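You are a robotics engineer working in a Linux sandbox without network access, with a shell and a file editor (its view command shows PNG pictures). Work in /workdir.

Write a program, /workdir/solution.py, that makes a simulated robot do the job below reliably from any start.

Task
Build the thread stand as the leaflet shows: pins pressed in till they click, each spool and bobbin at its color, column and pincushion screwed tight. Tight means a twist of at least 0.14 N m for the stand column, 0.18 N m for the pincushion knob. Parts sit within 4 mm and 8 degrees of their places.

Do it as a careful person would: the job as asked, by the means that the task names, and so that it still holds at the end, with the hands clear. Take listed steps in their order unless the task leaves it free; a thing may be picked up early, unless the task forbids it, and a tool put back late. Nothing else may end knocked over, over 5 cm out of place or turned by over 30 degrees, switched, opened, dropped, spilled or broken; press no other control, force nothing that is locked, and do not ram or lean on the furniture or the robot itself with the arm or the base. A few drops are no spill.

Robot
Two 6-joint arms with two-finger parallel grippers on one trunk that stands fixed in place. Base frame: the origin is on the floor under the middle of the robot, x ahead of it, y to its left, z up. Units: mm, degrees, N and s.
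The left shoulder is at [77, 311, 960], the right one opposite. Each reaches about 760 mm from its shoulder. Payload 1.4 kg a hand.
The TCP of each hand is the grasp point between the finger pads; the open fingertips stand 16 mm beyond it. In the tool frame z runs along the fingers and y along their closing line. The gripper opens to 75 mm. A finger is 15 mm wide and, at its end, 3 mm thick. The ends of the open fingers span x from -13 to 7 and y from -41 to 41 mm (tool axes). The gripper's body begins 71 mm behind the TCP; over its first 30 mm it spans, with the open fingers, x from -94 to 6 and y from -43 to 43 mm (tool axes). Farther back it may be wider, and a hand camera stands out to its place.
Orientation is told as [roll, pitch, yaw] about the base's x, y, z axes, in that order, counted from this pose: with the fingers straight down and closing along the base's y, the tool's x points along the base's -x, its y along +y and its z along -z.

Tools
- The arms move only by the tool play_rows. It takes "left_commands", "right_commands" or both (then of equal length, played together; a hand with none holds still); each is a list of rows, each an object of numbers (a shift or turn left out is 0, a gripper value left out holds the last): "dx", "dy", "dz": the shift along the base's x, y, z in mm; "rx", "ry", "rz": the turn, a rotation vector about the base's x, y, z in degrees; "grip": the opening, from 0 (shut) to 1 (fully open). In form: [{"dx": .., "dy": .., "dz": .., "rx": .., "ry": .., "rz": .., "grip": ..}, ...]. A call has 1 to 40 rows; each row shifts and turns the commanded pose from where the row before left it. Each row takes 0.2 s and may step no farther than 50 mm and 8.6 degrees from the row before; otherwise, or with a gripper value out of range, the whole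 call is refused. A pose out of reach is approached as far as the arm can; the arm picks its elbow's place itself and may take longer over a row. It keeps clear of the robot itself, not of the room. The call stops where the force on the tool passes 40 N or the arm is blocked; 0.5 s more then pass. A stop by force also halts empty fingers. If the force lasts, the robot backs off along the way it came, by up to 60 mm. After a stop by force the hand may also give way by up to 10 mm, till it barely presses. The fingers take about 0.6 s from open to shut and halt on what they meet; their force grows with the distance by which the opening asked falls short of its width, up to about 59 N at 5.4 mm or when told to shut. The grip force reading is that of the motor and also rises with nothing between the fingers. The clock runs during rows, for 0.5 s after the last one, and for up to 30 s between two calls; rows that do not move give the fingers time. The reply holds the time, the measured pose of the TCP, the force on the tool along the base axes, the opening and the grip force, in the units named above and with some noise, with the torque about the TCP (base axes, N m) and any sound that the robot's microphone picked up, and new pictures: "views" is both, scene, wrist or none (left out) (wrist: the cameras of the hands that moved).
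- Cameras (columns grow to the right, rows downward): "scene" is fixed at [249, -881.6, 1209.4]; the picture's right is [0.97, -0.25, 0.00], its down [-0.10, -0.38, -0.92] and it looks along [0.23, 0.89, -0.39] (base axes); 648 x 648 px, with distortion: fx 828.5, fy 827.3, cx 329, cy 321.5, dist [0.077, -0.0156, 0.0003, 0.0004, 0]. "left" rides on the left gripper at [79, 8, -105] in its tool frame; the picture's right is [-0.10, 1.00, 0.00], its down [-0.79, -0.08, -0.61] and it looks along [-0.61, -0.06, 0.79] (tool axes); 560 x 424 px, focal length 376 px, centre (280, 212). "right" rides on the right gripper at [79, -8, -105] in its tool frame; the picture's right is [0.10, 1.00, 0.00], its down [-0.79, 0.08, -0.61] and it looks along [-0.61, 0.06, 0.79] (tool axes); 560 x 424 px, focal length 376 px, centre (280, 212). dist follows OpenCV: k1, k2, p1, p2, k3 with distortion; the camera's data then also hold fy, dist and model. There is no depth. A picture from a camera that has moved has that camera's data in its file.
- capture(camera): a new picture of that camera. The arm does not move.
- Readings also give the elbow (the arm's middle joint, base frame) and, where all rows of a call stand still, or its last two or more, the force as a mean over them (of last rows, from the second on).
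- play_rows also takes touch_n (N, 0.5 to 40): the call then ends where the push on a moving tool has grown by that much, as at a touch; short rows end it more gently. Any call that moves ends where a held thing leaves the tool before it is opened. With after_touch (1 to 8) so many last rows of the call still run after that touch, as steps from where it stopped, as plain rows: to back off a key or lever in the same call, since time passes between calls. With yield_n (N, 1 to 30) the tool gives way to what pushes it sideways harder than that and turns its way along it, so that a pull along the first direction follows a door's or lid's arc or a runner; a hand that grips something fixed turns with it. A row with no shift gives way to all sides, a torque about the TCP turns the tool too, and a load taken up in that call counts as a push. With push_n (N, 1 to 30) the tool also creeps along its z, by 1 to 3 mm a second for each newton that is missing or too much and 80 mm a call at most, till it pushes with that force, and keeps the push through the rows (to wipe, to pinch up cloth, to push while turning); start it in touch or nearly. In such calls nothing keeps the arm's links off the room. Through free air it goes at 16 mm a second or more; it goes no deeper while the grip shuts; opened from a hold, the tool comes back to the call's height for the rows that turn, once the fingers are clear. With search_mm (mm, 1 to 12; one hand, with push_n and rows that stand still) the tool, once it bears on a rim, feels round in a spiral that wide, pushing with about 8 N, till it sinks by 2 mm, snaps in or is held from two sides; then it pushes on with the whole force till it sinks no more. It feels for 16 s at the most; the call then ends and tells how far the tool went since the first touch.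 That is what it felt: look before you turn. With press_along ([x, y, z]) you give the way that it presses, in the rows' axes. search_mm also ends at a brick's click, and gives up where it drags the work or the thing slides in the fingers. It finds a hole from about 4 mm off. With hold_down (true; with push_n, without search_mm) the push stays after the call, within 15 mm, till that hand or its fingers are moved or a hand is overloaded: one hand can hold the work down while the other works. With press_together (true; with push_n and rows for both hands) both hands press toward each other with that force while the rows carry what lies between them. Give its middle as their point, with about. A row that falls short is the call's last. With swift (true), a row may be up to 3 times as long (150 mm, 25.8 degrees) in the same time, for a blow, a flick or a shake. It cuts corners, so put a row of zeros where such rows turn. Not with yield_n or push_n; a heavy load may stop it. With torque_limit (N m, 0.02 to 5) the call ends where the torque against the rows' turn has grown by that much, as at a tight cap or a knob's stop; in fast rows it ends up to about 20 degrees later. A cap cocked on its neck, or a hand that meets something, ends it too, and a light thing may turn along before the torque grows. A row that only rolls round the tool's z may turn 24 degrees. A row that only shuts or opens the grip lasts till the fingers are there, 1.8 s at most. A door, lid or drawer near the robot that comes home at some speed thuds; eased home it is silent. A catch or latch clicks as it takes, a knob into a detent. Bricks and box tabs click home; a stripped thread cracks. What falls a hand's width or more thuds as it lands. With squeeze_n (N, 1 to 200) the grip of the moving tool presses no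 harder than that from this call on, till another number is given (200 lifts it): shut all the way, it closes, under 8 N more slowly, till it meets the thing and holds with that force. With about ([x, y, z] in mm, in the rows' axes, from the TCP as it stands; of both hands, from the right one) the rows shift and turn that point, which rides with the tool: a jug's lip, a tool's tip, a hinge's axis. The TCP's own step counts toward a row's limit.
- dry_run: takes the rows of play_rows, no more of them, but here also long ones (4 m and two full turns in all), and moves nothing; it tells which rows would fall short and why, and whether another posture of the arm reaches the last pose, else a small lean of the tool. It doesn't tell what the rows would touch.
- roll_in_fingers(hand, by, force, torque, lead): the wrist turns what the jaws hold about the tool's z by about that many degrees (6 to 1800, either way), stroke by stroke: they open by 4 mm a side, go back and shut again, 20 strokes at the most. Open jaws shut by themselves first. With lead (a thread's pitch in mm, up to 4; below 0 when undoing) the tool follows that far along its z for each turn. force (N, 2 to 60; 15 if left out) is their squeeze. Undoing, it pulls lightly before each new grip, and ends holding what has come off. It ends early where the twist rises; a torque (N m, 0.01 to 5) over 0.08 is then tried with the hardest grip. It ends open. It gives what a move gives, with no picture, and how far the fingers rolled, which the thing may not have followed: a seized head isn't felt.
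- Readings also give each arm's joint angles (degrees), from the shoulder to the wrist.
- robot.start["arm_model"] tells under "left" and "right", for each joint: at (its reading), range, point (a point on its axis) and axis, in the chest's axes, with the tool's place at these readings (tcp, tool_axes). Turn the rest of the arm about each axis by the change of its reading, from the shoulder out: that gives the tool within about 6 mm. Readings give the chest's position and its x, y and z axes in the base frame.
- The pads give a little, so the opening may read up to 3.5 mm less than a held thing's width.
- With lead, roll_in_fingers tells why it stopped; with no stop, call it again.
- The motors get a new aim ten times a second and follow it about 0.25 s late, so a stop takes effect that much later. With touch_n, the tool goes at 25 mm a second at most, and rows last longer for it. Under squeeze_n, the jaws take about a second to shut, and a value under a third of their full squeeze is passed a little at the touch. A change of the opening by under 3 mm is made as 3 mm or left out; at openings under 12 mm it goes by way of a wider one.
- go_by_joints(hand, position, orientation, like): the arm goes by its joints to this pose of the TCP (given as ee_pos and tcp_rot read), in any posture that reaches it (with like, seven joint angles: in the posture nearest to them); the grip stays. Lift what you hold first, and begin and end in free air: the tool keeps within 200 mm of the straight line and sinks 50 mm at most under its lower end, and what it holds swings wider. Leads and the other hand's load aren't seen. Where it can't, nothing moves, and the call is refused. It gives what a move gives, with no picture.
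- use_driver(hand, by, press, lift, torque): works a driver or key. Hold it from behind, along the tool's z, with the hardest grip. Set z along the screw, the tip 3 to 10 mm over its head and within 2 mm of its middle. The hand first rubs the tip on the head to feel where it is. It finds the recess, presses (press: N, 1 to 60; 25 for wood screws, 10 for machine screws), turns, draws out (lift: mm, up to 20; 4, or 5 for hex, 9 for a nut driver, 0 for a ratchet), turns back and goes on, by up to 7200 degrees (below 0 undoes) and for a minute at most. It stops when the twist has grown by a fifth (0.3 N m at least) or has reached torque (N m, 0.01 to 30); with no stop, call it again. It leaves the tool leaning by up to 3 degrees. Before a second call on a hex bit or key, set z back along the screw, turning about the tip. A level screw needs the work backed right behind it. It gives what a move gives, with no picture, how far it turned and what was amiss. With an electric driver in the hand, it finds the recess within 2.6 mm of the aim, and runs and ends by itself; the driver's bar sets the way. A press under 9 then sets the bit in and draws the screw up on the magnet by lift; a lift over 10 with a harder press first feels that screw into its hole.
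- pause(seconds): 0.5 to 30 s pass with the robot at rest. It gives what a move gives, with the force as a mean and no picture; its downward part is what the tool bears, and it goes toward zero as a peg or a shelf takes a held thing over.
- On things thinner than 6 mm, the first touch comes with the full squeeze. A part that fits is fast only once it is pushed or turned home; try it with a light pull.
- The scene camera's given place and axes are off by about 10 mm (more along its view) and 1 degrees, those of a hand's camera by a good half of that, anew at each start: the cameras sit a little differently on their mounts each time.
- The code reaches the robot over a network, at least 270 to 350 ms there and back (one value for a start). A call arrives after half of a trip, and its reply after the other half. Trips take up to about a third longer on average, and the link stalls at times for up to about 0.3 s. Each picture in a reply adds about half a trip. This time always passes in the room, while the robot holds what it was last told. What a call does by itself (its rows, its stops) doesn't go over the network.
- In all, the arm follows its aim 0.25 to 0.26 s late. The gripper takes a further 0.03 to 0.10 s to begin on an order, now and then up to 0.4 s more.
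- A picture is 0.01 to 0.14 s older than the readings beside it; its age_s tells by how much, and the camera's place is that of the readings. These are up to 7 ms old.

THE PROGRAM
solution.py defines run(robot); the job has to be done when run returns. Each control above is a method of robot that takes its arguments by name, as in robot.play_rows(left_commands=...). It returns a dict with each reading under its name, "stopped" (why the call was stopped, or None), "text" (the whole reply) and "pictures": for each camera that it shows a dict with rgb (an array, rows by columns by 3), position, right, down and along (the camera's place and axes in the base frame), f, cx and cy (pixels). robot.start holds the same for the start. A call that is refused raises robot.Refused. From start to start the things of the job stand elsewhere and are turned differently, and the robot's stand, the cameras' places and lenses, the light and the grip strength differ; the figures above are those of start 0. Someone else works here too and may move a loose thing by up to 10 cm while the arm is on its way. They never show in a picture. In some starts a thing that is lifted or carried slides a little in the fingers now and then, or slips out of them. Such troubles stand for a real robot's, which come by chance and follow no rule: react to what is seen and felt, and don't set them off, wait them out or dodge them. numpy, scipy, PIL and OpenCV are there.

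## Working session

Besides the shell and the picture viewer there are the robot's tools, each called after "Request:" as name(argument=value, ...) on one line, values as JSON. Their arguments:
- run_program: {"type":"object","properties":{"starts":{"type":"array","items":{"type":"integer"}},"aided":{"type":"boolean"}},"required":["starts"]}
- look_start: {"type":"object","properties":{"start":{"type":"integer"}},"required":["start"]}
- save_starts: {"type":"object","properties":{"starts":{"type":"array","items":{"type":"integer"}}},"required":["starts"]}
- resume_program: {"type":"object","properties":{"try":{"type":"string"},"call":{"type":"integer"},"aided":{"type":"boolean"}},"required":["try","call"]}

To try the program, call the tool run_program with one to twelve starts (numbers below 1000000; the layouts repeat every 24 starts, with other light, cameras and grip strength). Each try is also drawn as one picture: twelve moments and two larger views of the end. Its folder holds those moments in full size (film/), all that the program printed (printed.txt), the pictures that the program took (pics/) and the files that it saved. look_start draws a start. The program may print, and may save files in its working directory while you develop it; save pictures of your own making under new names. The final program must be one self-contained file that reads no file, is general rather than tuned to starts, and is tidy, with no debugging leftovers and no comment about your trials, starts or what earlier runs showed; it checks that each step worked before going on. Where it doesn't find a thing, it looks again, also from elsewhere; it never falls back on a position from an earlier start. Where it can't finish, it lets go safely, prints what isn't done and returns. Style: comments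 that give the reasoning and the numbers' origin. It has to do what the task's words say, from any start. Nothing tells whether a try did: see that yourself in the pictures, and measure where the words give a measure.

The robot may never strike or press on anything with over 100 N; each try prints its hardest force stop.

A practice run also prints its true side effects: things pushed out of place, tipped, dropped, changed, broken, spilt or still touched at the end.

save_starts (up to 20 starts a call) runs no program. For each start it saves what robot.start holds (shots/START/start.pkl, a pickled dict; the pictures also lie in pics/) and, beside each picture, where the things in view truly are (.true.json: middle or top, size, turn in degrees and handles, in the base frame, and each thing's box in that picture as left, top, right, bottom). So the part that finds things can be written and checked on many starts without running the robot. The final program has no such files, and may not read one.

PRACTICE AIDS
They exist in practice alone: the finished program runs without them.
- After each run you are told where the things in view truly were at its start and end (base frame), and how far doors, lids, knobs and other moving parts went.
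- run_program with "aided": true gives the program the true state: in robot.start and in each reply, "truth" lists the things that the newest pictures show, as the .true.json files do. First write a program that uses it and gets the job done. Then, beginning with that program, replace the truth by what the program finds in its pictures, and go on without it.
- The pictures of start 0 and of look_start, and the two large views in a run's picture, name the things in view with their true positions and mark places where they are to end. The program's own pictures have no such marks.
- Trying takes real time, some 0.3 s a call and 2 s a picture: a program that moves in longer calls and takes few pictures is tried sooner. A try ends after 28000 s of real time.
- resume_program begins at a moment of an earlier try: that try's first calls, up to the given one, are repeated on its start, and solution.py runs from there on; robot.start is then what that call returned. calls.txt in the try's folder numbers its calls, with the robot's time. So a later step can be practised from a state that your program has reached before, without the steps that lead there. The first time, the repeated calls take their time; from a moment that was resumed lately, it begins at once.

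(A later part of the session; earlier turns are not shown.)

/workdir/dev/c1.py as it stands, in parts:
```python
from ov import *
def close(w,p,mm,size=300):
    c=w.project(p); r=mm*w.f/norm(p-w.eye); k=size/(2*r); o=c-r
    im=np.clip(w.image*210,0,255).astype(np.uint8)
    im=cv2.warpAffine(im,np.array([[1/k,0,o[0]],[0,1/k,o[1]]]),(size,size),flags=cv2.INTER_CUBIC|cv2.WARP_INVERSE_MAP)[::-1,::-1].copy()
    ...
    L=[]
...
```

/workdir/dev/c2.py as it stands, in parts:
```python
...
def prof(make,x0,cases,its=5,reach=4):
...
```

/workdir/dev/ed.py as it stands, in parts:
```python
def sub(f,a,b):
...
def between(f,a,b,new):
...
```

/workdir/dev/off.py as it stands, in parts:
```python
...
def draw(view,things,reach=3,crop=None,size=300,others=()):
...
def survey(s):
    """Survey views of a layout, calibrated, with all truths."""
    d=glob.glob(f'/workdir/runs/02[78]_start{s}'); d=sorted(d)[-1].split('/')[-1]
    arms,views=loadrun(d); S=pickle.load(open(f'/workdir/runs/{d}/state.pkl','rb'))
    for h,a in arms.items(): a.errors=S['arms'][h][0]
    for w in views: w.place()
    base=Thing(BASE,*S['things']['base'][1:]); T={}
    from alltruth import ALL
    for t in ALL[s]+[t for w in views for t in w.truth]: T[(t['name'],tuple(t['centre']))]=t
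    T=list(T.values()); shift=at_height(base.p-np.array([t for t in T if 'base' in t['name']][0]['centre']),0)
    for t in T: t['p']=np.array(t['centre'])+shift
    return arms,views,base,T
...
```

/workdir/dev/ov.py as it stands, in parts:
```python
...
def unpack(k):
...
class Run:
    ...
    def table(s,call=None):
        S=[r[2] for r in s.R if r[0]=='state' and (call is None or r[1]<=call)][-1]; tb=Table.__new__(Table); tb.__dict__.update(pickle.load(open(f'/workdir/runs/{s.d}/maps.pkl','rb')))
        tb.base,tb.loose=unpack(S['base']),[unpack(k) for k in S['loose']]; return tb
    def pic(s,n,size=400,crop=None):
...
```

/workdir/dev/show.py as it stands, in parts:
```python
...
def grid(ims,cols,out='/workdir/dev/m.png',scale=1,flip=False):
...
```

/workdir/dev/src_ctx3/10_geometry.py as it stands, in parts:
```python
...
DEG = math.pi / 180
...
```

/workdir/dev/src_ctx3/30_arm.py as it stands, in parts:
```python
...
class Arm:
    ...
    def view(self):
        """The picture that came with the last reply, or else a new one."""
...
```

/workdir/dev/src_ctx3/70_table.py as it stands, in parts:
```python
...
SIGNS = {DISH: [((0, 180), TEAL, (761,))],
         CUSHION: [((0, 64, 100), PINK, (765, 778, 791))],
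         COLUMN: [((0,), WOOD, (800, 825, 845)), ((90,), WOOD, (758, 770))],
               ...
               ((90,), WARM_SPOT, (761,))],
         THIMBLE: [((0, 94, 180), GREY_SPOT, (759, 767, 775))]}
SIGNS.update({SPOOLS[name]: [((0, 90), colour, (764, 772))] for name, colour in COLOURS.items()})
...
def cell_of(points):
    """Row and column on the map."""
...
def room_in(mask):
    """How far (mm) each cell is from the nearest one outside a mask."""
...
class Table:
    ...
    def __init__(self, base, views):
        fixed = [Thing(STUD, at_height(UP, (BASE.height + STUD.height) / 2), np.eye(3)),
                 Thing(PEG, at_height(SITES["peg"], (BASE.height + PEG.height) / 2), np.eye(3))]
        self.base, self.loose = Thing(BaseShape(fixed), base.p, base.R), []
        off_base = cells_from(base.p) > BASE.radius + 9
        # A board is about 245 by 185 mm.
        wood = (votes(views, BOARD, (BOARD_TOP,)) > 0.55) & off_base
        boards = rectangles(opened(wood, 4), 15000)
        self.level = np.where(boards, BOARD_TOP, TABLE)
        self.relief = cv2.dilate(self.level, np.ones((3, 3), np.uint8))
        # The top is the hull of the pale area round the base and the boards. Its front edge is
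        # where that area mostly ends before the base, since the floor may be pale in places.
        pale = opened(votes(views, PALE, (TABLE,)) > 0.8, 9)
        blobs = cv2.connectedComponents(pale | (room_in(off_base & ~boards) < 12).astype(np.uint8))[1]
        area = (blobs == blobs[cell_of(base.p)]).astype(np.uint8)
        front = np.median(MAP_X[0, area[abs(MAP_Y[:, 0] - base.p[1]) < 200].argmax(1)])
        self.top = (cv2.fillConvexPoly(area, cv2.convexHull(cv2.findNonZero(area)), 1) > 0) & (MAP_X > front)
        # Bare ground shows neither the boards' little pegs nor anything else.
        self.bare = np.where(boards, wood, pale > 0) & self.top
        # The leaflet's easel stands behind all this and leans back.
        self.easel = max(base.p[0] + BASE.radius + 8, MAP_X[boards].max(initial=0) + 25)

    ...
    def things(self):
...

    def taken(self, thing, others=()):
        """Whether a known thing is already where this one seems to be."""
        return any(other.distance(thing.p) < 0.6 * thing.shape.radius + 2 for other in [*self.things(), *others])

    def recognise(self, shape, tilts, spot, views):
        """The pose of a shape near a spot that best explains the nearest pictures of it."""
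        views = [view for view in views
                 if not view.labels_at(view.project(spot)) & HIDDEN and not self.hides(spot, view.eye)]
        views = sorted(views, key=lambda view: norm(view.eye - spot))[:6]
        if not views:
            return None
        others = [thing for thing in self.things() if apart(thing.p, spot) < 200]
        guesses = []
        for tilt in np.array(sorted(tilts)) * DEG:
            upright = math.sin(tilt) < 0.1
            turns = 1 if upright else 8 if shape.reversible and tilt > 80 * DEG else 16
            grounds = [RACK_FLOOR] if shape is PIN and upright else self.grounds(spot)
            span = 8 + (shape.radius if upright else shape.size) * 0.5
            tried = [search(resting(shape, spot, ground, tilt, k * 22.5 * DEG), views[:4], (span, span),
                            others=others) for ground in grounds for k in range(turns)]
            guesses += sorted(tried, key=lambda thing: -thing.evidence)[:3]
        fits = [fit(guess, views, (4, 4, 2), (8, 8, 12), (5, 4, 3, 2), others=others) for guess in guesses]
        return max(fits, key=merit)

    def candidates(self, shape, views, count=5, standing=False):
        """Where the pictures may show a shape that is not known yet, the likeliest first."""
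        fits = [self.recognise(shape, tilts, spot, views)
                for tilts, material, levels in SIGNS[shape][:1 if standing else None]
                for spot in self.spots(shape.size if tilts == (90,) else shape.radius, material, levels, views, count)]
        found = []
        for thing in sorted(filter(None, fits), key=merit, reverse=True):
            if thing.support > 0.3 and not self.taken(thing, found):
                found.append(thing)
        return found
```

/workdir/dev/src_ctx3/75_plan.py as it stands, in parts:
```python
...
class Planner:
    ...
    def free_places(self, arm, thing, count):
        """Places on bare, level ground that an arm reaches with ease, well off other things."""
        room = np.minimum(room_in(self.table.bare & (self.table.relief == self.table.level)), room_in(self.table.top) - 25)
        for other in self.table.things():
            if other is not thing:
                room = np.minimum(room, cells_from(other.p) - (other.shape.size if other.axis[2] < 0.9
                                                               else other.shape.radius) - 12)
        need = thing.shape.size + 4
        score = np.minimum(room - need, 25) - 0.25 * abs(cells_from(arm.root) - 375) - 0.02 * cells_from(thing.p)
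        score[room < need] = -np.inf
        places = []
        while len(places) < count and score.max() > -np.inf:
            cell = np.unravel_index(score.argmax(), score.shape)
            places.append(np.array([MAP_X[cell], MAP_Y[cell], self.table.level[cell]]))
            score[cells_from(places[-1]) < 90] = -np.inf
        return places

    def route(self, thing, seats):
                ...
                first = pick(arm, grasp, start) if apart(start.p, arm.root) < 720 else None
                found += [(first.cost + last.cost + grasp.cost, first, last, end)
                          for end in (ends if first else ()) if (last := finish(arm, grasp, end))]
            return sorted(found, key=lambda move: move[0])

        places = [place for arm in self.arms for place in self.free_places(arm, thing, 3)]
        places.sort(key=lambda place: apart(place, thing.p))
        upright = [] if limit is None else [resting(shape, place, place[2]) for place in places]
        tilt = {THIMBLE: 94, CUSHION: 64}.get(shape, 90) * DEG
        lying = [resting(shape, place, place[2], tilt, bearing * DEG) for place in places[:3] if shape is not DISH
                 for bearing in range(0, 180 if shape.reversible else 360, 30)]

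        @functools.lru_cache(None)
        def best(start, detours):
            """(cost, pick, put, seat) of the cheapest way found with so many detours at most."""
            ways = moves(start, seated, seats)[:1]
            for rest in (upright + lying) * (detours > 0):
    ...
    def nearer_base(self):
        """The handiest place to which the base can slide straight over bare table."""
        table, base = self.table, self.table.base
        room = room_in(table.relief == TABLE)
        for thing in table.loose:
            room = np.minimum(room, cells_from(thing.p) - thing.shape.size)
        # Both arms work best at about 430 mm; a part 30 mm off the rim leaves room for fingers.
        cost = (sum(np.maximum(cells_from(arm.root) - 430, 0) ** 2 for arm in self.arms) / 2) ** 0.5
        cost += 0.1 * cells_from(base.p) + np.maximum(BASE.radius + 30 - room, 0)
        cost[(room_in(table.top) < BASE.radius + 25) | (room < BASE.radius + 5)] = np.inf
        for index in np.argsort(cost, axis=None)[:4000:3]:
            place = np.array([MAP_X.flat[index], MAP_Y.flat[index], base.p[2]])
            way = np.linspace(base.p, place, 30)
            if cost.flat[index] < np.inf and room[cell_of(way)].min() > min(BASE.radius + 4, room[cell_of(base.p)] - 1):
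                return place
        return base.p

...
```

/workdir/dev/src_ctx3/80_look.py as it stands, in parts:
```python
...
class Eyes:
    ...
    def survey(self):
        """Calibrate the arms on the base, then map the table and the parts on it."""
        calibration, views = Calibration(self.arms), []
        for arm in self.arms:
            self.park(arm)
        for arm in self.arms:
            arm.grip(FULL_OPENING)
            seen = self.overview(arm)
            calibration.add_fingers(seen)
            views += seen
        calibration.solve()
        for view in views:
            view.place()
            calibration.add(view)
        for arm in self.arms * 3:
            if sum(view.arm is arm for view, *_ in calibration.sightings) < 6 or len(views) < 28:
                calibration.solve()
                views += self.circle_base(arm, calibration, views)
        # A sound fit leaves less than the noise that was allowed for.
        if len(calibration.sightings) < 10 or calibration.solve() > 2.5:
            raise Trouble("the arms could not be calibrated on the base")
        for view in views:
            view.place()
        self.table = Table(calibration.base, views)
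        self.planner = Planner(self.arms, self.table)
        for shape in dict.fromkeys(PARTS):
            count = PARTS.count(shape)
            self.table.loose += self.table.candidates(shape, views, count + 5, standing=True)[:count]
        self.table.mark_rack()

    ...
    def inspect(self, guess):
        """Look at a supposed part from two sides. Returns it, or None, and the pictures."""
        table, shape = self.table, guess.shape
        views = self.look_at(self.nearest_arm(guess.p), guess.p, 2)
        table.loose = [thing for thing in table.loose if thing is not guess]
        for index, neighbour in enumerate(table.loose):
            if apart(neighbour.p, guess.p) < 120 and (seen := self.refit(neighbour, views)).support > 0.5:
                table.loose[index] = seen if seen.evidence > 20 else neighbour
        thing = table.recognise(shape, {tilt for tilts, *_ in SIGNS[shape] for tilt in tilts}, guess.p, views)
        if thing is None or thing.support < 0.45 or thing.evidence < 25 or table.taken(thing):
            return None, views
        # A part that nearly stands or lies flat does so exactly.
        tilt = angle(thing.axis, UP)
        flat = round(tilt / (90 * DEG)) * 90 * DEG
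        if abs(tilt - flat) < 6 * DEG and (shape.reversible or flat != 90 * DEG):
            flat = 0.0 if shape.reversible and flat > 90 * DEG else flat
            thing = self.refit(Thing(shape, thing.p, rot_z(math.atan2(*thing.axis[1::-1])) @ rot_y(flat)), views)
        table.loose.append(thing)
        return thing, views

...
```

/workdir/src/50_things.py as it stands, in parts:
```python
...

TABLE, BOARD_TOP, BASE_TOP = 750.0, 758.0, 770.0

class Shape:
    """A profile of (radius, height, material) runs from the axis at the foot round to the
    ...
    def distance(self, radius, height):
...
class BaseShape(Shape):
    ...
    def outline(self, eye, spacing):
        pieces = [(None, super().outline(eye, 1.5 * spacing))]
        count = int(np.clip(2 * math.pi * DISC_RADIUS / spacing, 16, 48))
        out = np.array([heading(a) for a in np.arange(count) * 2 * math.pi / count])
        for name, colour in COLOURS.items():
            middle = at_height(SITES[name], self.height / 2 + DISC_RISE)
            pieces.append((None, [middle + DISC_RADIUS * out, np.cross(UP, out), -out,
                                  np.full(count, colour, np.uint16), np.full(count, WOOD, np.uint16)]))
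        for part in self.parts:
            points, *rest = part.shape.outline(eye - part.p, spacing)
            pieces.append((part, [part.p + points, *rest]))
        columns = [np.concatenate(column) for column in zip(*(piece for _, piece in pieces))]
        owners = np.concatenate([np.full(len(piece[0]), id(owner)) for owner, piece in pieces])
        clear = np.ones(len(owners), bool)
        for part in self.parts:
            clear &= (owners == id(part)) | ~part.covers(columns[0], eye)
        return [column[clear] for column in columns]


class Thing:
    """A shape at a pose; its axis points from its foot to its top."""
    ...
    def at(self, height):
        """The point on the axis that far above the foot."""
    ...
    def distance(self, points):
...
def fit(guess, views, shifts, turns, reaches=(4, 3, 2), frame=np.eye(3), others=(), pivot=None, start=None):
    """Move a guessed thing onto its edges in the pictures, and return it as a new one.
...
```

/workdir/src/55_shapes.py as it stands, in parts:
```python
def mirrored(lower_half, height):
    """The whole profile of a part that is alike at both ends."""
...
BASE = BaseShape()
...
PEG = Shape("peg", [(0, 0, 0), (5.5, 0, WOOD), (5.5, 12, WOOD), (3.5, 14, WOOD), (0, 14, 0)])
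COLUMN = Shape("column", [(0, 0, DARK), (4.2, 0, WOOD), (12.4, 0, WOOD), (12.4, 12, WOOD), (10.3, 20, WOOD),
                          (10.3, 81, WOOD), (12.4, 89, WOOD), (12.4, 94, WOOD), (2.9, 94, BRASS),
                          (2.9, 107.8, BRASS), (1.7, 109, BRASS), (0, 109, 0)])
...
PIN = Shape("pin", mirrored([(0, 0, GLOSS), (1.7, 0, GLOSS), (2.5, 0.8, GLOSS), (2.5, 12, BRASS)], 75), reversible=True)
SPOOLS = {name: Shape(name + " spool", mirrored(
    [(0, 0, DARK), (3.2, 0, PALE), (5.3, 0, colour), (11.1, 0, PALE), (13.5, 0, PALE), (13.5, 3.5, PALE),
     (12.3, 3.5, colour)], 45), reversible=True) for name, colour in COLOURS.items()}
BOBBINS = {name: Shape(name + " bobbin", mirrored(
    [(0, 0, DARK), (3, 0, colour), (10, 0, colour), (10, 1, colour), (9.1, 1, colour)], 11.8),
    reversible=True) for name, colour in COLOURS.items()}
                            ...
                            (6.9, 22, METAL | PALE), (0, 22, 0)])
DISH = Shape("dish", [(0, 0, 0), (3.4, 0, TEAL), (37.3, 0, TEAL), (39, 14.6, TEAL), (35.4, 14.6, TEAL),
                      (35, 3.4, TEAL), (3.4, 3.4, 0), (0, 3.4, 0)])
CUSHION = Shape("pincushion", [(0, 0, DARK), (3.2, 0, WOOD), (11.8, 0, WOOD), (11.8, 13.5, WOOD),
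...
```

View /workdir/dev/m.png

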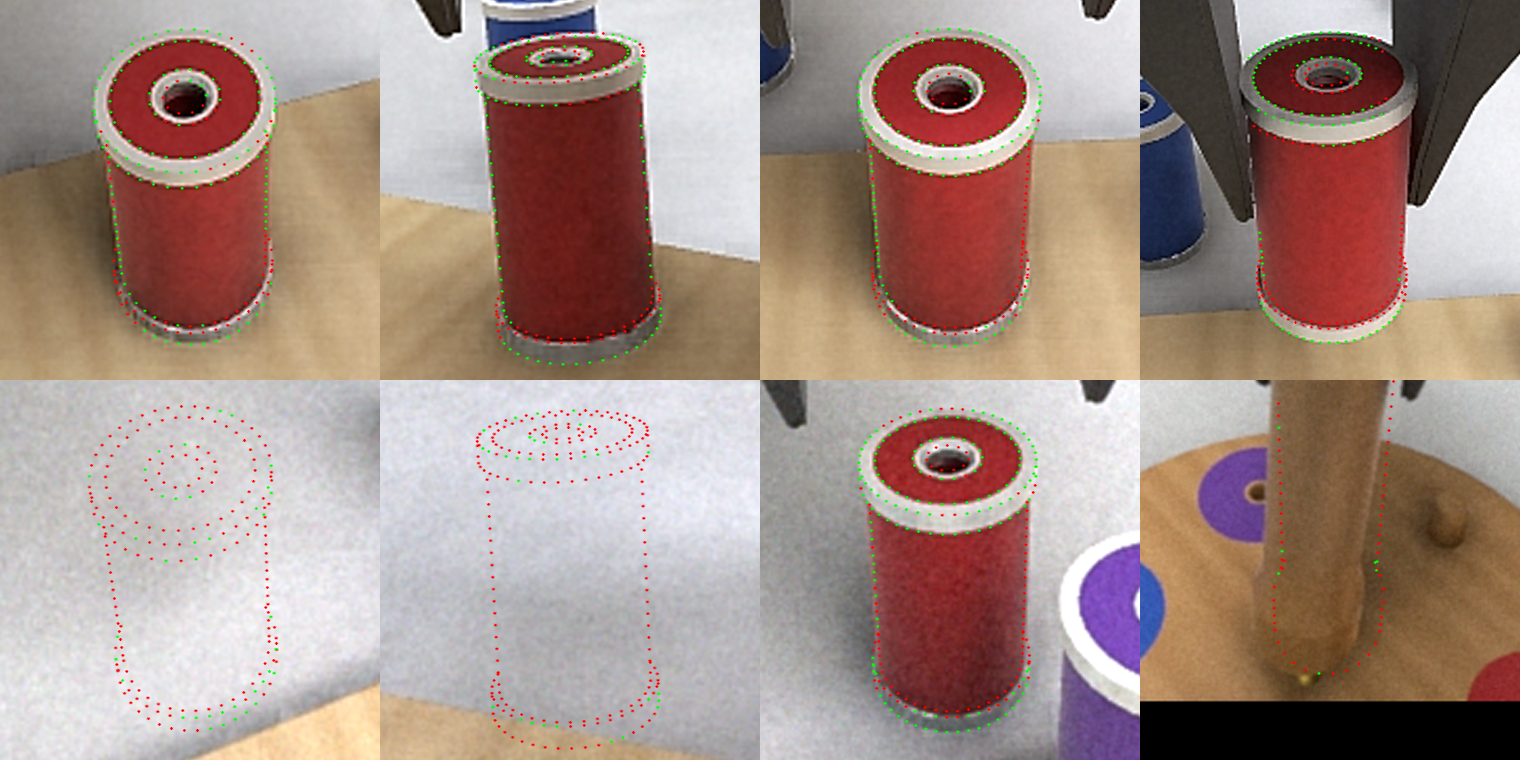

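```bash
cd /workdir/runs; sed -n 5,45p 031_start1/out.txt | cut -c1-150 | grep -v "^ *File\|^    "; grep -n "survey\|red spool\|SLID" 031_start4/out.txt | cut -c1-330; cd ../dev; python - <<'E'
from ov import *
r=Run('031_start4'); print([(t.shape.name,t.p.round()) for t in r.table(40).loose if t.shape in(PIN,SPOOLS['red'])])
last={}
for n,v in r.V.items():
    for x in v['truth']:
        if x['name']=='embroidery spool' and tuple(x['centre']) not in last and n<176: last[tuple(x['centre'])]=n; print(n,x['centre'],x['tilt'],end='; ')
E
```

```text
 115 c34 p28 survey cpu32 base [501.4  68.  760. ] front 310.0 pin [ 542 -234] t5 s0.50; pin [ 531 -160] t0 s0.48; pin [ 537 -197] t2 s0.46; pin [ 547
 115 c34 p28 =====
 154 c36 p29   base [500.8  68.3 759.9] d [-0.5  0.3 -0.1] yaw+0.0 s0.92 e192
 158 c38 p30   base [500.5  68.4 760.1] d [-0.3  0.2  0.1] yaw-0.0 s0.91 e149
 168 c45 p30   settle 1.4 in 6
 170 c46 p30   close 6.6 57.1
 180 c51 p32   base [429.1  35.6 760.2] d [ 1.9 -0.3  0.2] yaw+5.1 s0.92 e201
 180 c51 p32 ===== column
 192 c54 p34 inspect column [ 473.6 -304.1  811.4] -> column [ 473.  -303.6  812.7] t0 s0.61 e141 cpu1
 192 c54 p34 route right lean18 d0 az-1 c0.0 -> right lean18 d0 az42 c0.0 [429.1  35.6 824.5] t0 SEAT cpu1
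 198 c56 p35   refit 1 d [ 0.2 -0.1  0.2] s0.61 e62
 198 c56 p35   refit 3 d [ 0.1 -0.  -0. ] s0.60 e203
 200 c57 p36   refit 1 d [-1.5 -0.3 -0.1] s0.66 e81
 200 c57 p36   refit 4 d [ 0.  -0.  -0.1] s0.56 e255
 205 c60 p36   settle 1.1 in 2
 206 c61 p36   close 22.8 56.6
 209 c62 p37   held d [ 0.9  0.8 -0. ] turn [-1.1  0.5  0.4] s0.63 e62  w 22.9
 213 c63 p38   base [429.5  34.6 760. ] d [ 0.4 -1.  -0. ] yaw+0.2 s0.85 e79
 213 c63 p38   held d [ 1.1  0.9 -0. ] turn [-1.3  0.6  0.4] s0.53 e52  w 22.9
 213 c63 p38   base [429.5  34.6 760. ] d [ 0. -0. -0.] yaw+0.0 s0.85 e79
 215 c64 p39   held d [1.  1.1 0. ] turn [-1.6  0.6  0.5] s0.61 e59  w 22.9
 215 c64 p39   base [429.5  34.6 759.6] d [-0.   0.  -0.4] yaw-0.2 s0.89 e90
 223 c70 p39   settle 0.4 in 6
 224 c71 p40   held d [0.9 1.5 0.2] turn [-2.3  0.5  0.7] s0.61 e60  w 22.8
 224 c71 p40   base [429.7  35.1 760. ] d [ 0.3  0.5 -0. ] yaw+0.1 s0.86 e87
 235 c80 p40   settle 0.5 in 9
 237 c81 p41 ! sight_held the column does not show between the fingers
 237 c81 p41 ! insert the column does not show between the fingers
 237 c81 p41 ! fit_one the column does not show between the fingers
Trouble: the column does not show between the fingers
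 244 c83 p43 ! sight_held the column does not show between the fingers
 244 c83 p43 ! put the column does not show between the fingers
 244 c83 p43 ! recover the column does not show between the fingers
Traceback (most recent call last):
5: 124 c35 p28 survey cpu32 base [493.  -32.9 760. ] front 238.0 pincushion [ 307 -537] t65 s0.54; red spool [543 279] t1 s0.45; pin [ 476 -295] t1 s0.50; pin [ 475 -332] t3 s0.47; pin [ 473 -370] t4 s0.46; thimble [ 510 -410] t87 s0.50
137: 620 c244 p71   held d [-1.6 -0.2 -3.3] turn [-0.1 -0.9  0. ] s0.75 e29 SLID w 3.6
255:1179 c544 p156   held d [-1.1 -0.1 -2.9] turn [-0.1 -0.2  0. ] s0.82 e31 SLID w 3.6
278:1249 c592 p163 ===== red spool
279:1263 c595 p165 inspect red spool [543.9 279.6 770.5] -> None cpu1
280:1284 c601 p171 inspect red spool [554.2 216.7 773.1] -> red spool [555.1 215.1 772.1] t0 s0.58 e265 cpu0
290:1310 c613 p175   held d [1.  0.1 1.2] turn [-0.   0.7  0. ] s0.47 e102 SLID w 26.0
306:1343 c637 p180 inserted red spool left 59.5 of 64.9
309:1355 c642 p181 height red spool None
[('red spool', array([544., 280., 770.])), ('pin', array([ 480., -221.,  796.])), ('pin', array([ 479., -258.,  799.])), ('pin', array([ 477., -295.,  799.])), ('pin', array([ 476., -333.,  800.])), ('pin', array([ 474., -370.,  801.]))]
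1 [549.0, 282.0, 772.0] 0; 1 [426.0, 162.0, 780.0] 0; 1 [529.0, 124.0, 780.0] 0; 1 [513.0, 338.0, 780.0] 0; 1 [518.0, 203.0, 780.0] 0; 164 [563.0, 218.0, 772.0] 0; 174 [560.0, 218.0, 805.0] 1; 175 [373.0, 54.0, 879.0] 1; 
```

```bash
cd /workdir/dev; cat > c3.py <<'E'
from c2 import *
def cases(word,kinds=('held','reach3','reach4','inspect'),n=3,runs=(r3,r4)):
    C=[]
    for r in runs:
        seen={}
        for rec in r.R:
            if rec[0]=='fit' and rec[3] and rec[2] in kinds and rec[3][0].endswith(word) and rec[3][4]>.42:
                seen[rec[2]]=seen.get(rec[2],0)+1
                if seen[rec[2]]<=n:
                    w=r.view(rec[1]); t=fit(unpack(rec[3]),[w],(2,2,2),(2,2,2))
                    if t.support>.35: C.append((t,[w]))
    return C
def mk(name,f,rev=False):
    def make(x,raw=False):
        P=f(*x); return np.array([p[:2] for p in P],float) if raw else Shape(name,P,rev)
    return make
if __name__=='__main__':
    sp=mk('s',lambda a,b,c,fh,tr,H:mirrored([(0,0,DARK),(a,0,PALE),(b,0,RED),(c,0,PALE),(13.5,0,PALE),(13.5,fh,PALE),(tr,fh,RED)],H),True)
    x,T=prof(sp,[3.2,5.2,11.1,3.5,12.7,45],cases('spool',n=2),its=4,reach=2)
    bo=mk('b',lambda a,fh,tr,H:mirrored([(0,0,DARK),(a,0,RED),(10,0,RED),(10,fh,RED),(tr,fh,RED)],H),True)
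    C=cases('bobbin',n=2); x,T=prof(bo,[3,1,9.1,11.8],C,its=4,reach=2)
    o=[draw(c[1][0],[t],crop=(t.p,16),size=300)[::-1,::-1] for t,c in list(zip(T,C))[:8:2]]
    co=mk('c',lambda R,h1,h2,r,h3,h4,h5,H:[(0,0,DARK),(4.2,0,WOOD),(R,0,WOOD),(R,h1,WOOD),(r,h2,WOOD),(r,h3,WOOD),(R,h4,WOOD),(R,h5,WOOD),(2.9,h5,BRASS),(2.9,H-1.2,BRASS),(1.7,H,BRASS),(0,H,0)])
    C=cases('column',n=2,runs=(r3,r4,Run('031_start9'))); x,T=prof(co,[12.4,12,20,10.3,81,89,94,109],C,its=4,reach=2)
    o+=[draw(c[1][0],[t],crop=(t.at(h),30),size=300)[::-1,::-1] for t,c in list(zip(T,C))[:2] for h in(15,92)]
    di=mk('d',lambda b,r0,R,H,ri,rb,fl:[(0,0,0),(b,0,TEAL),(r0,0,TEAL),(R,H,TEAL),(ri,H,TEAL),(rb,fl,TEAL),(b,fl,0),(0,fl,0)])
    C=cases('dish',n=2); x,T=prof(di,[3.4,37.3,39,14.6,35.4,35,3.4],C,its=4,reach=2)
    o+=[draw(c[1][0],[t],crop=(t.p,48),size=300)[::-1,::-1] for t,c in list(zip(T,C))[:8:2]]
    grid(o,4)
E
python c3.py | cut -c1-230
```

```text
[ 3.29  5.   11.38  3.16 12.78 45.02] ['0.66 t0 z780.8', '0.60 t0 z780.7', '0.67 t0 z780.9', '0.66 t0 z780.7', '0.57 t1 z818.2', '0.50 t0 z881.6', '0.63 t0 z773.4', '0.58 t0 z772.9', '0.53 t1 z805.8', '0.52 t1 z879.0']
[ 3.38  4.99 11.4   3.16 12.82 45.18] ['0.71 t0 z780.4', '0.64 t0 z780.4', '0.76 t0 z780.6', '0.74 t0 z780.5', '0.67 t1 z818.1', '0.58 t0 z881.2', '0.66 t0 z772.9', '0.62 t0 z772.6', '0.60 t1 z805.8', '0.58 t1 z878.9']
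[ 3.5   4.99 11.41  3.18 12.84 45.32] ['0.72 t0 z780.2', '0.65 t0 z780.2', '0.75 t0 z780.4', '0.73 t0 z780.3', '0.67 t1 z817.9', '0.59 t0 z881.0', '0.66 t0 z772.7', '0.62 t0 z772.5', '0.59 t1 z805.6', '0.59 t1 z878.7']
[ 3.66  4.99 11.42  3.2  12.85 45.45] ['0.72 t0 z780.0', '0.65 t0 z780.1', '0.75 t0 z780.2', '0.74 t0 z780.2', '0.68 t1 z817.8', '0.58 t0 z880.9', '0.66 t0 z772.5', '0.62 t0 z772.3', '0.60 t1 z805.4', '0.59 t1 z878.5']
[ 3.06  0.75  9.15 11.58] ['0.75 t1 z766.5', '0.71 t1 z763.9', '0.72 t1 z765.3', '0.72 t1 z764.6', '0.70 t1 z793.0', '0.65 t1 z870.1', '0.73 t1 z764.0', '0.70 t0 z763.6', '0.78 t1 z765.5', '0.74 t2 z764.3', '0.64 t4 z793.9', '0.68
[ 3.08  0.48  9.14 11.41] ['0.75 t1 z766.7', '0.72 t1 z764.5', '0.74 t0 z765.8', '0.70 t1 z764.8', '0.69 t1 z793.3', '0.67 t1 z870.0', '0.73 t0 z764.6', '0.70 t0 z764.1', '0.79 t1 z766.3', '0.75 t2 z764.8', '0.67 t4 z794.5', '0.70
[ 3.07  0.33  9.14 11.31] ['0.75 t0 z766.8', '0.75 t0 z765.1', '0.76 t0 z766.1', '0.71 t1 z765.2', '0.70 t1 z793.0', '0.68 t1 z869.7', '0.74 t0 z765.0', '0.71 t0 z764.6', '0.80 t1 z766.6', '0.76 t2 z765.1', '0.65 t4 z794.1', '0.68
[ 3.07  0.24  9.16 11.27] ['0.76 t0 z766.9', '0.76 t0 z765.4', '0.77 t0 z766.2', '0.72 t1 z765.4', '0.68 t1 z792.9', '0.71 t1 z869.6', '0.75 t0 z765.3', '0.73 t0 z764.9', '0.81 t1 z766.6', '0.75 t2 z765.2', '0.62 t3 z793.6', '0.70
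[ 12.39  12.43  20.99  10.27  81.04  89.35  94.32 108.32] ['0.75 t0 z815.7', '0.78 t0 z813.6', '0.77 t0 z814.0', '0.78 t1 z813.4', '0.72 t1 z860.8', '0.63 t0 z864.5', '0.64 t0 z816.3', '0.81 t0 z815.6', '0.66 t1 z814.6', '0.67 t0 
[ 12.37  12.68  21.62  10.26  81.09  89.57  94.48 108.39] ['0.80 t0 z815.2', '0.85 t0 z813.0', '0.80 t0 z813.9', '0.84 t0 z812.8', '0.77 t1 z860.1', '0.72 t0 z864.0', '0.66 t0 z816.0', '0.81 t0 z815.0', '0.69 t0 z814.8', '0.72 t0 
[ 12.36  13.04  21.96  10.25  81.15  89.77  94.6  108.5 ] ['0.77 t0 z815.2', '0.85 t0 z813.0', '0.81 t0 z813.8', '0.84 t0 z812.8', '0.78 t1 z860.1', '0.72 t0 z864.1', '0.66 t0 z815.9', '0.82 t0 z814.9', '0.71 t0 z815.1', '0.72 t0 
[ 12.35  13.3   22.26  10.25  81.24  89.89  94.7  108.59] ['0.74 t0 z815.4', '0.85 t0 z813.0', '0.80 t0 z813.8', '0.83 t0 z812.8', '0.78 t1 z860.1', '0.74 t0 z864.1', '0.65 t0 z816.1', '0.82 t0 z814.9', '0.70 t0 z815.1', '0.73 t0 
[ 3.31 37.51 39.08 14.21 35.49 35.11  3.19] ['0.93 t0 z765.0', '0.85 t0 z764.8', '0.88 t0 z765.3', '0.88 t0 z764.9', '0.88 t3 z790.3', '0.82 t3 z910.5', '0.82 t0 z764.5', '0.81 t0 z763.8', '0.82 t0 z764.4', '0.82 t0 z764.1', '0.83
[ 3.32 37.74 39.13 13.86 35.55 35.19  2.81] ['0.94 t0 z764.9', '0.88 t0 z764.7', '0.88 t0 z765.2', '0.89 t0 z764.9', '0.90 t3 z790.4', '0.83 t4 z910.6', '0.83 t0 z764.4', '0.84 t0 z763.8', '0.82 t0 z764.3', '0.84 t0 z764.1', '0.85
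[ 3.32 37.84 39.16 13.7  35.57 35.22  2.63] ['0.93 t0 z764.8', '0.89 t0 z764.8', '0.88 t0 z765.1', '0.90 t0 z764.9', '0.90 t3 z790.4', '0.84 t4 z910.7', '0.83 t0 z764.4', '0.86 t0 z763.9', '0.83 t0 z764.2', '0.84 t0 z764.1', '0.86
[ 3.32 37.88 39.17 13.62 35.58 35.24  2.55] ['0.93 t0 z764.8', '0.90 t0 z764.8', '0.88 t0 z765.1', '0.90 t0 z764.9', '0.90 t3 z790.4', '0.84 t4 z910.7', '0.83 t0 z764.4', '0.87 t0 z763.9', '0.83 t0 z764.2', '0.84 t0 z764.0', '0.86
```

View /workdir/dev/m.png

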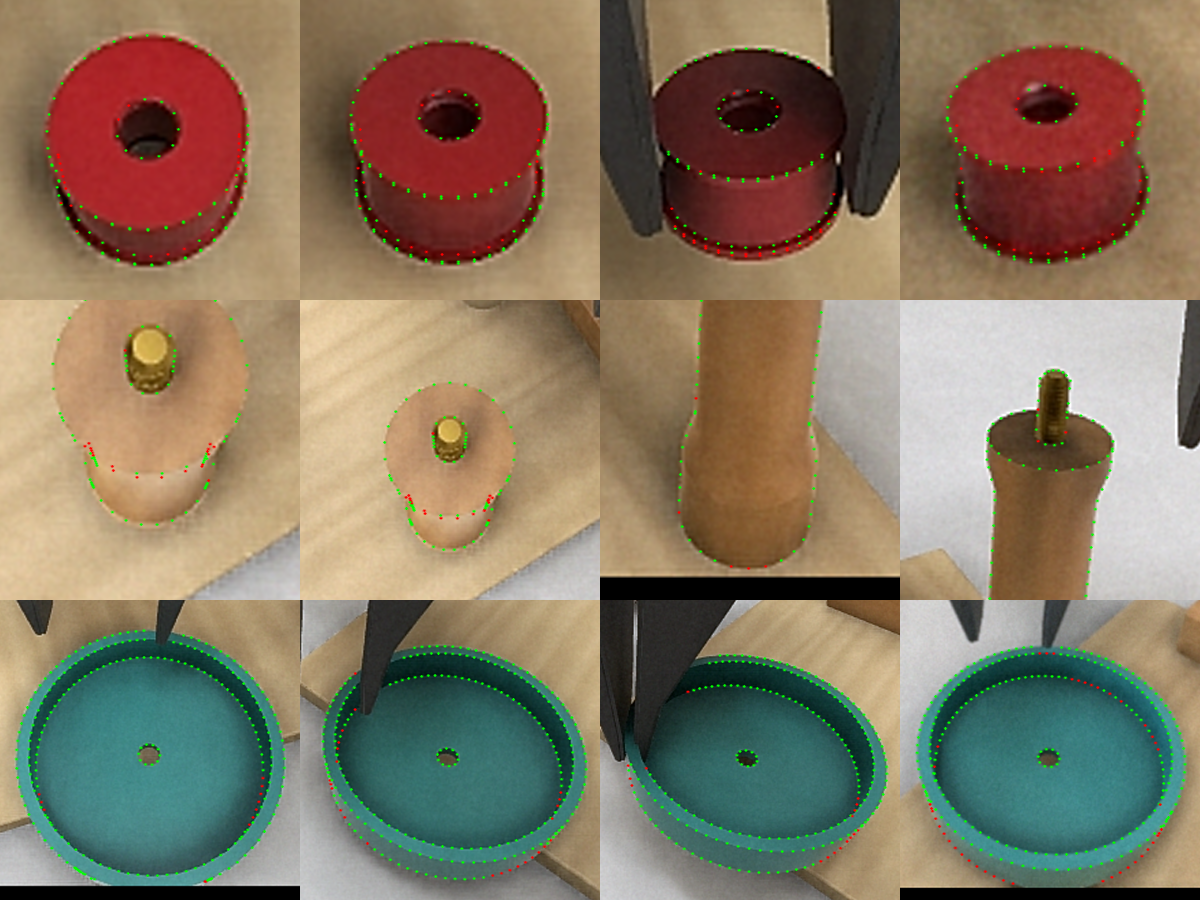

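```bash
cd /workdir/dev
python - <<'E'
from ed import *
sub('50_things.py','750.0, 758.0, 770.0','750.0, 758.0, 771.5')
sub('50_things.py','''        clear = np.ones(len(owners), bool)
''','''        clear = (owners == id(None)) | (columns[0][:, 2] > self.height / 2 - 0.5)
''')
sub('55_shapes.py','''(12.4, 0, WOOD), (12.4, 12, WOOD), (10.3, 20, WOOD),
                          (10.3, 81, WOOD), (12.4, 89, WOOD), (12.4, 94, WOOD), (2.9, 94, BRASS),''','''(12.4, 0, WOOD), (12.4, 12.7, WOOD), (10.3, 21.6, WOOD),
                          (10.3, 81, WOOD), (12.4, 89.6, WOOD), (12.4, 94.8, WOOD), (2.9, 94.8, BRASS),''')
sub('55_shapes.py','''(3.2, 0, PALE), (5.3, 0, colour), (11.1, 0, PALE), (13.5, 0, PALE), (13.5, 3.5, PALE),
     (12.3, 3.5, colour)]''','''(3.3, 0, PALE), (5, 0, colour), (11.4, 0, PALE), (13.5, 0, PALE), (13.5, 3.2, PALE),
     (12.8, 3.2, colour)]''')
sub('55_shapes.py','(10, 1, colour), (9.1, 1, colour)], 11.8)','(10, 0.8, colour), (9.15, 0.8, colour)], 11.6)')
sub('55_shapes.py','(37.3, 0, TEAL), (39, 14.6, TEAL), (35.4, 14.6, TEAL),','(37.5, 0, TEAL), (39.1, 14.5, TEAL), (35.5, 14.5, TEAL),')
sub('55_shapes.py','(35, 3.4, TEAL), (3.4','(35.1, 3.4, TEAL), (3.4')
sub('70_table.py','CUSHION: [((0, 64, 100), PINK','CUSHION: [((0, 65, 87, 107), PINK')
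sub('70_table.py','THIMBLE: [((0, 94, 180), GREY_SPOT, (759, 767, 775))]}','''THIMBLE: [((0, 180), GREY_SPOT, (779,)), ((0, 94, 180), GREY_SPOT, (759, 767))]}''')
sub('70_table.py','''    def candidates(self, shape, views, count=5, standing=False):''','''    def candidates(self, shape, views, count=5, undisturbed=False):''')
sub('70_table.py','SIGNS[shape][:1 if standing else None]','SIGNS[shape][:1 if undisturbed and shape in (PIN, COLUMN) else None]')
sub('70_table.py','''            if thing.support > 0.3 and not self.taken(thing, found):''','''            if thing.support > 0.3 and self.plausible(thing, found):''')
between('70_table.py','    def taken(','    def recognise','''    def plausible(self, thing, others=()):
        """Whether a thing is on the table, and not where a known thing is."""
        return self.inland[cell_of(thing.p)] > 9 and all(other.distance(thing.p) > 0.6 * thing.shape.radius + 2
                                                         for other in [*self.things(), *others])

''')
sub('70_table.py','''        # Bare ground shows''','''        self.inland = room_in(self.top)
        # Bare ground shows''')
sub('75_plan.py','room_in(self.table.top) - 25','self.table.inland - 25')
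sub('75_plan.py','room_in(table.top) <','table.inland <')
sub('75_plan.py','CUSHION: 64','CUSHION: 65')
sub('80_look.py','standing=True','undisturbed=True')
sub('80_look.py','table.taken(thing)','not table.plausible(thing)')
sub('./d3.py','standing=True','undisturbed=True')
sub('./off.py','''    for h,a in arms.items(): a.errors=S['arms'][h][0]
''','''    for h,a in arms.items(): a.errors=S['arms'][h][0].copy(); a.errors[17]+=1.5
''')
sub('./off.py',"base=Thing(BASE,*S['things']['base'][1:]); T={}","base=Thing(BASE,*S['things']['base'][1:]); base.p[2]+=1.5; T={}")
sub('./ov.py',"tb.base,tb.loose=unpack(S['base'])","tb.inland=room_in(tb.top); tb.base,tb.loose=unpack(S['base'])")
E
(python d3.py 'LAYOUTS[:12]' > /tmp/a.txt &  python d3.py 'LAYOUTS[12:]' > /tmp/b.txt; wait); cat /tmp/a.txt /tmp/b.txt | cut -c1-300
```

```text
0 16s min 0.39 pin 
1 13s min 0.51 red spool 
2 12s min 0.56 yellow spool 
3 13s min 0.49 yellow spool 
4 14s min 0.50 pin ?pincushion [ 308. -539.  771.] t67 s0.76 rank []; close thimble 47/37
5 16s min 0.44 pin pin e[14.  1. -3.] tilt 0/0 s0.54; pin e[-19.  -3.   1.] tilt 1/0 s0.44
6 16s min 0.43 pin pin e[-8. -1. -3.] tilt 1/0 s0.43
7 16s min 0.52 red spool 
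8 19s min 0.56 red spool ?pincushion [ 319. -496.  771.] t87 s0.85 rank []
9 21s min 0.49 pin 
10 18s min 0.53 blue spool thimble e[12. -3. -1.] tilt 91/94 s0.69
11 20s min 0.54 yellow spool close thimble 46/29
12 18s min 0.49 pin pin e[-18.  -2.   2.] tilt 1/0 s0.49
13 14s min 0.54 yellow spool MISS pin 4
14 14s min 0.51 red spool 
15 14s min 0.48 pin MISS pin 4
16 15s min 0.57 yellow spool 
17 15s min 0.59 yellow spool 
19 17s min 0.46 pin MISS pin 4
20 18s min 0.49 pin 
21 22s min 0.54 red spool 
22 19s min 0.48 pin 
23 21s min 0.53 red spool 
```

```bash
cd /workdir/dev; python - <<'E'
from ov import *
r=Run('031_start3')
for n in range(146,153):
    if n in r.V: w=r.view(n); print(n,r.V[n]['side'],w.tool[0].round(),w.eye.round(),(w.motors/DEG).round())
E
grep -n "body" ../runs/031_start3/out.txt | head -2 | cut -c1-300; sed -n '/^44[1-7]/p' ../runs/031_start3/calls.txt | cut -c1-300; grep -h "stretched" ../runs/031_start9/out.txt | head -1| cut -c1-250; sed -n '/c11[0-9][0-9]xx/p;' /dev/null; awk 'NR>=75 && NR<=125' ../runs/031_start9/out.txt | cut -c1-120
```

```text
146 right [ 355. -251.  850.] [ 313. -298.  974.] [ 14.  32.  98.  64.  -4. -18.]
147 right [ 314. -297.  855.] [ 271. -418.  906.] [-10.  -3. 138.  36.  29. -69.]
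148 right [ 294. -308.  917.] [ 234. -401. 1000.] [ -2.  -9. 127.  54.  12. -49.]
149 right [ 312. -237.  914.] [ 219. -177.  998.] [ 14.  -2. 121.  55. -12.  55.]
150 right [ 359. -293.  924.] [ 325. -241. 1048.] [-12.  17. 101.  70.  11.  60.]
152 left [341.  98. 879.] [316. 212. 930.] [-31.   8. 121.  27. -22.  40.]
307:1006 c446 p151 ! fit_one the right arm was stopped: row 14 (row 14: the arm would meet the robot's body; short by 4.0 mm and 3.0 degrees)
308:Trouble: the right arm was stopped: row 14 (row 14: the arm would meet the robot's body; short by 4.0 mm and 3.0 degrees)
441 989.7 s play_rows
442 993.2 s play_rows
443 998.1 s play_rows
444 1001.3 s play_rows
445 1005.1 s play_rows
446 1006.3 s go_by_joints
447 1008.9 s play_rows
 729 c331 p83 ! fit_one the right arm was stopped: row 2 (row 2: the arm is stretched; short by 8.0 mm and 1.0 degrees)
 422 c157 p51   base [406.3 -21.2 759.9] d [ 1.4  0.7 -0.1] yaw-1.0 s0.78 e173
 422 c157 p51 height column 5.0
 429 c162 p51   settle 3.0 in 4
 430 c163 p51   close 21.8 56.9
 435 c164 p51   swing -132 push 4 twist 0.08 F [ 1.1 -1.2  3.2]
 443 c167 p52   base [406.3 -19.5 760.2] d [0.  1.7 0.2] yaw-1.2 s0.77 e168
 443 c167 p52 height column 4.1
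 450 c172 p52   settle 1.5 in 4
 451 c173 p52   close 22.9 58.6
 456 c174 p52   swing -132 push 4 twist 0.07 F [ 2.7 -2.9  3. ]
 464 c177 p53   base [403.  -15.9 759.9] d [-3.3  3.6 -0.1] yaw-1.2 s0.76 e164
 464 c177 p53 height column 3.9
 465 c178 p53   close 22.3 56.5
 470 c179 p53   swing -132 push 4 twist 0.06 F [ 5.5 -3.5  4.2]
 478 c182 p54   base [404.9 -18.1 760. ] d [ 1.9 -2.2 -0. ] yaw-4.2 s0.76 e162
 478 c182 p54 height column 3.5
 481 c184 p54   settle 1.9 in 1
 482 c185 p54   close 22.1 57.0
 487 c186 p54   swing -132 push 4 twist 0.06 F [ 1.3 -1.8  2.6]
 494 c189 p55   base [405.  -18.  760.2] d [0.1 0.1 0.2] yaw-0.5 s0.78 e166
 494 c189 p55 height column 3.0
 501 c194 p55   settle 5.5 in 4
 502 c195 p55   close 22.5 57.2
 507 c196 p55   swing -132 push 4 twist 0.23 F [ 2.7 -3.1  3.3]
 515 c199 p56   base [403.3 -18.  760.3] d [-1.7  0.   0.3] yaw-1.5 s0.77 e166
 515 c199 p56 height column -0.8
 516 c200 p56   close 22.1 56.9
 518 c201 p56   swing -22 push 4 twist 0.43 F [-4.   3.5  4.9]
 520 c202 p56   swing -22 push 12 twist 0.44 F [-3.4  5.1 13.1]
 526 c205 p57 ===== pin
 541 c208 p59 inspect pin [ 522.1 -234.5  797. ] -> pin [ 521.7 -235.   798. ] t0 s0.62 e99 cpu1
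 541 c208 p59 route right lean18 d0 az8 c0.0 -> right lean18 d0 az43 c0.0 [419.6  37.  798. ] t0 SEAT cpu1
 546 c210 p60   refit 1 d [-0.1  0.5 -0.1] s0.62 e50
 546 c210 p60   refit 3 d [ 0.1  0.3 -0. ] s0.62 e147
 548 c211 p61   refit 1 d [ 1.   0.3 -0.6] s0.66 e53
 548 c211 p61   refit 4 d [ 0.   0.1 -0. ] s0.60 e191
 553 c214 p61   settle 0.9 in 2
 554 c215 p61   close 3.8 56.2
 556 c216 p62   held d [0.1 0.  0.5] turn [ 0.1  0.2 -0. ] s0.79 e35  w 3.8
 560 c217 p63   base [403.7 -16.7 760.4] d [0.3 1.3 0.4] yaw-5.6 s0.63 e72
 560 c217 p63   held d [-0.  -0.1  0.4] turn [ 0.1 -0.  -0. ] s0.78 e34  w 3.8
 560 c217 p63   base [403.5 -17.  761.2] d [-0.1 -0.3  1.2] yaw+0.1 s0.61 e69
 562 c218 p64   held d [-0.2  0.   0.4] turn [-0.1 -0.3  0. ] s0.70 e31  w 3.8
 562 c218 p64   base [403.3 -17.5 760.9] d [-0.2 -0.5  0.9] yaw+0.1 s0.62 e63
 572 c226 p64   settle 0.5 in 8
 574 c227 p65   held d [ 1.6 -0.3 -0.3] turn [ 0.8  3.8 -0.3] s0.60 e26  w 3.8
 574 c227 p65   base [403.2 -17.1 760.8] d [-0.1  0.4  0.8] yaw-0.2 s0.59 e74
 586 c237 p65   settle 2.2 in 10
 587 c238 p66   held d [ 0.2 -0.1  0.2] turn [ 0.5  0.6 -0.2] s0.63 e28  w 4.0
 587 c238 p66   base [403.7 -18.  760.8] d [ 0.5 -1.   0.8] yaw-0.0 s0.62 e72
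 600 c248 p66   settle 3.8 in 10
```

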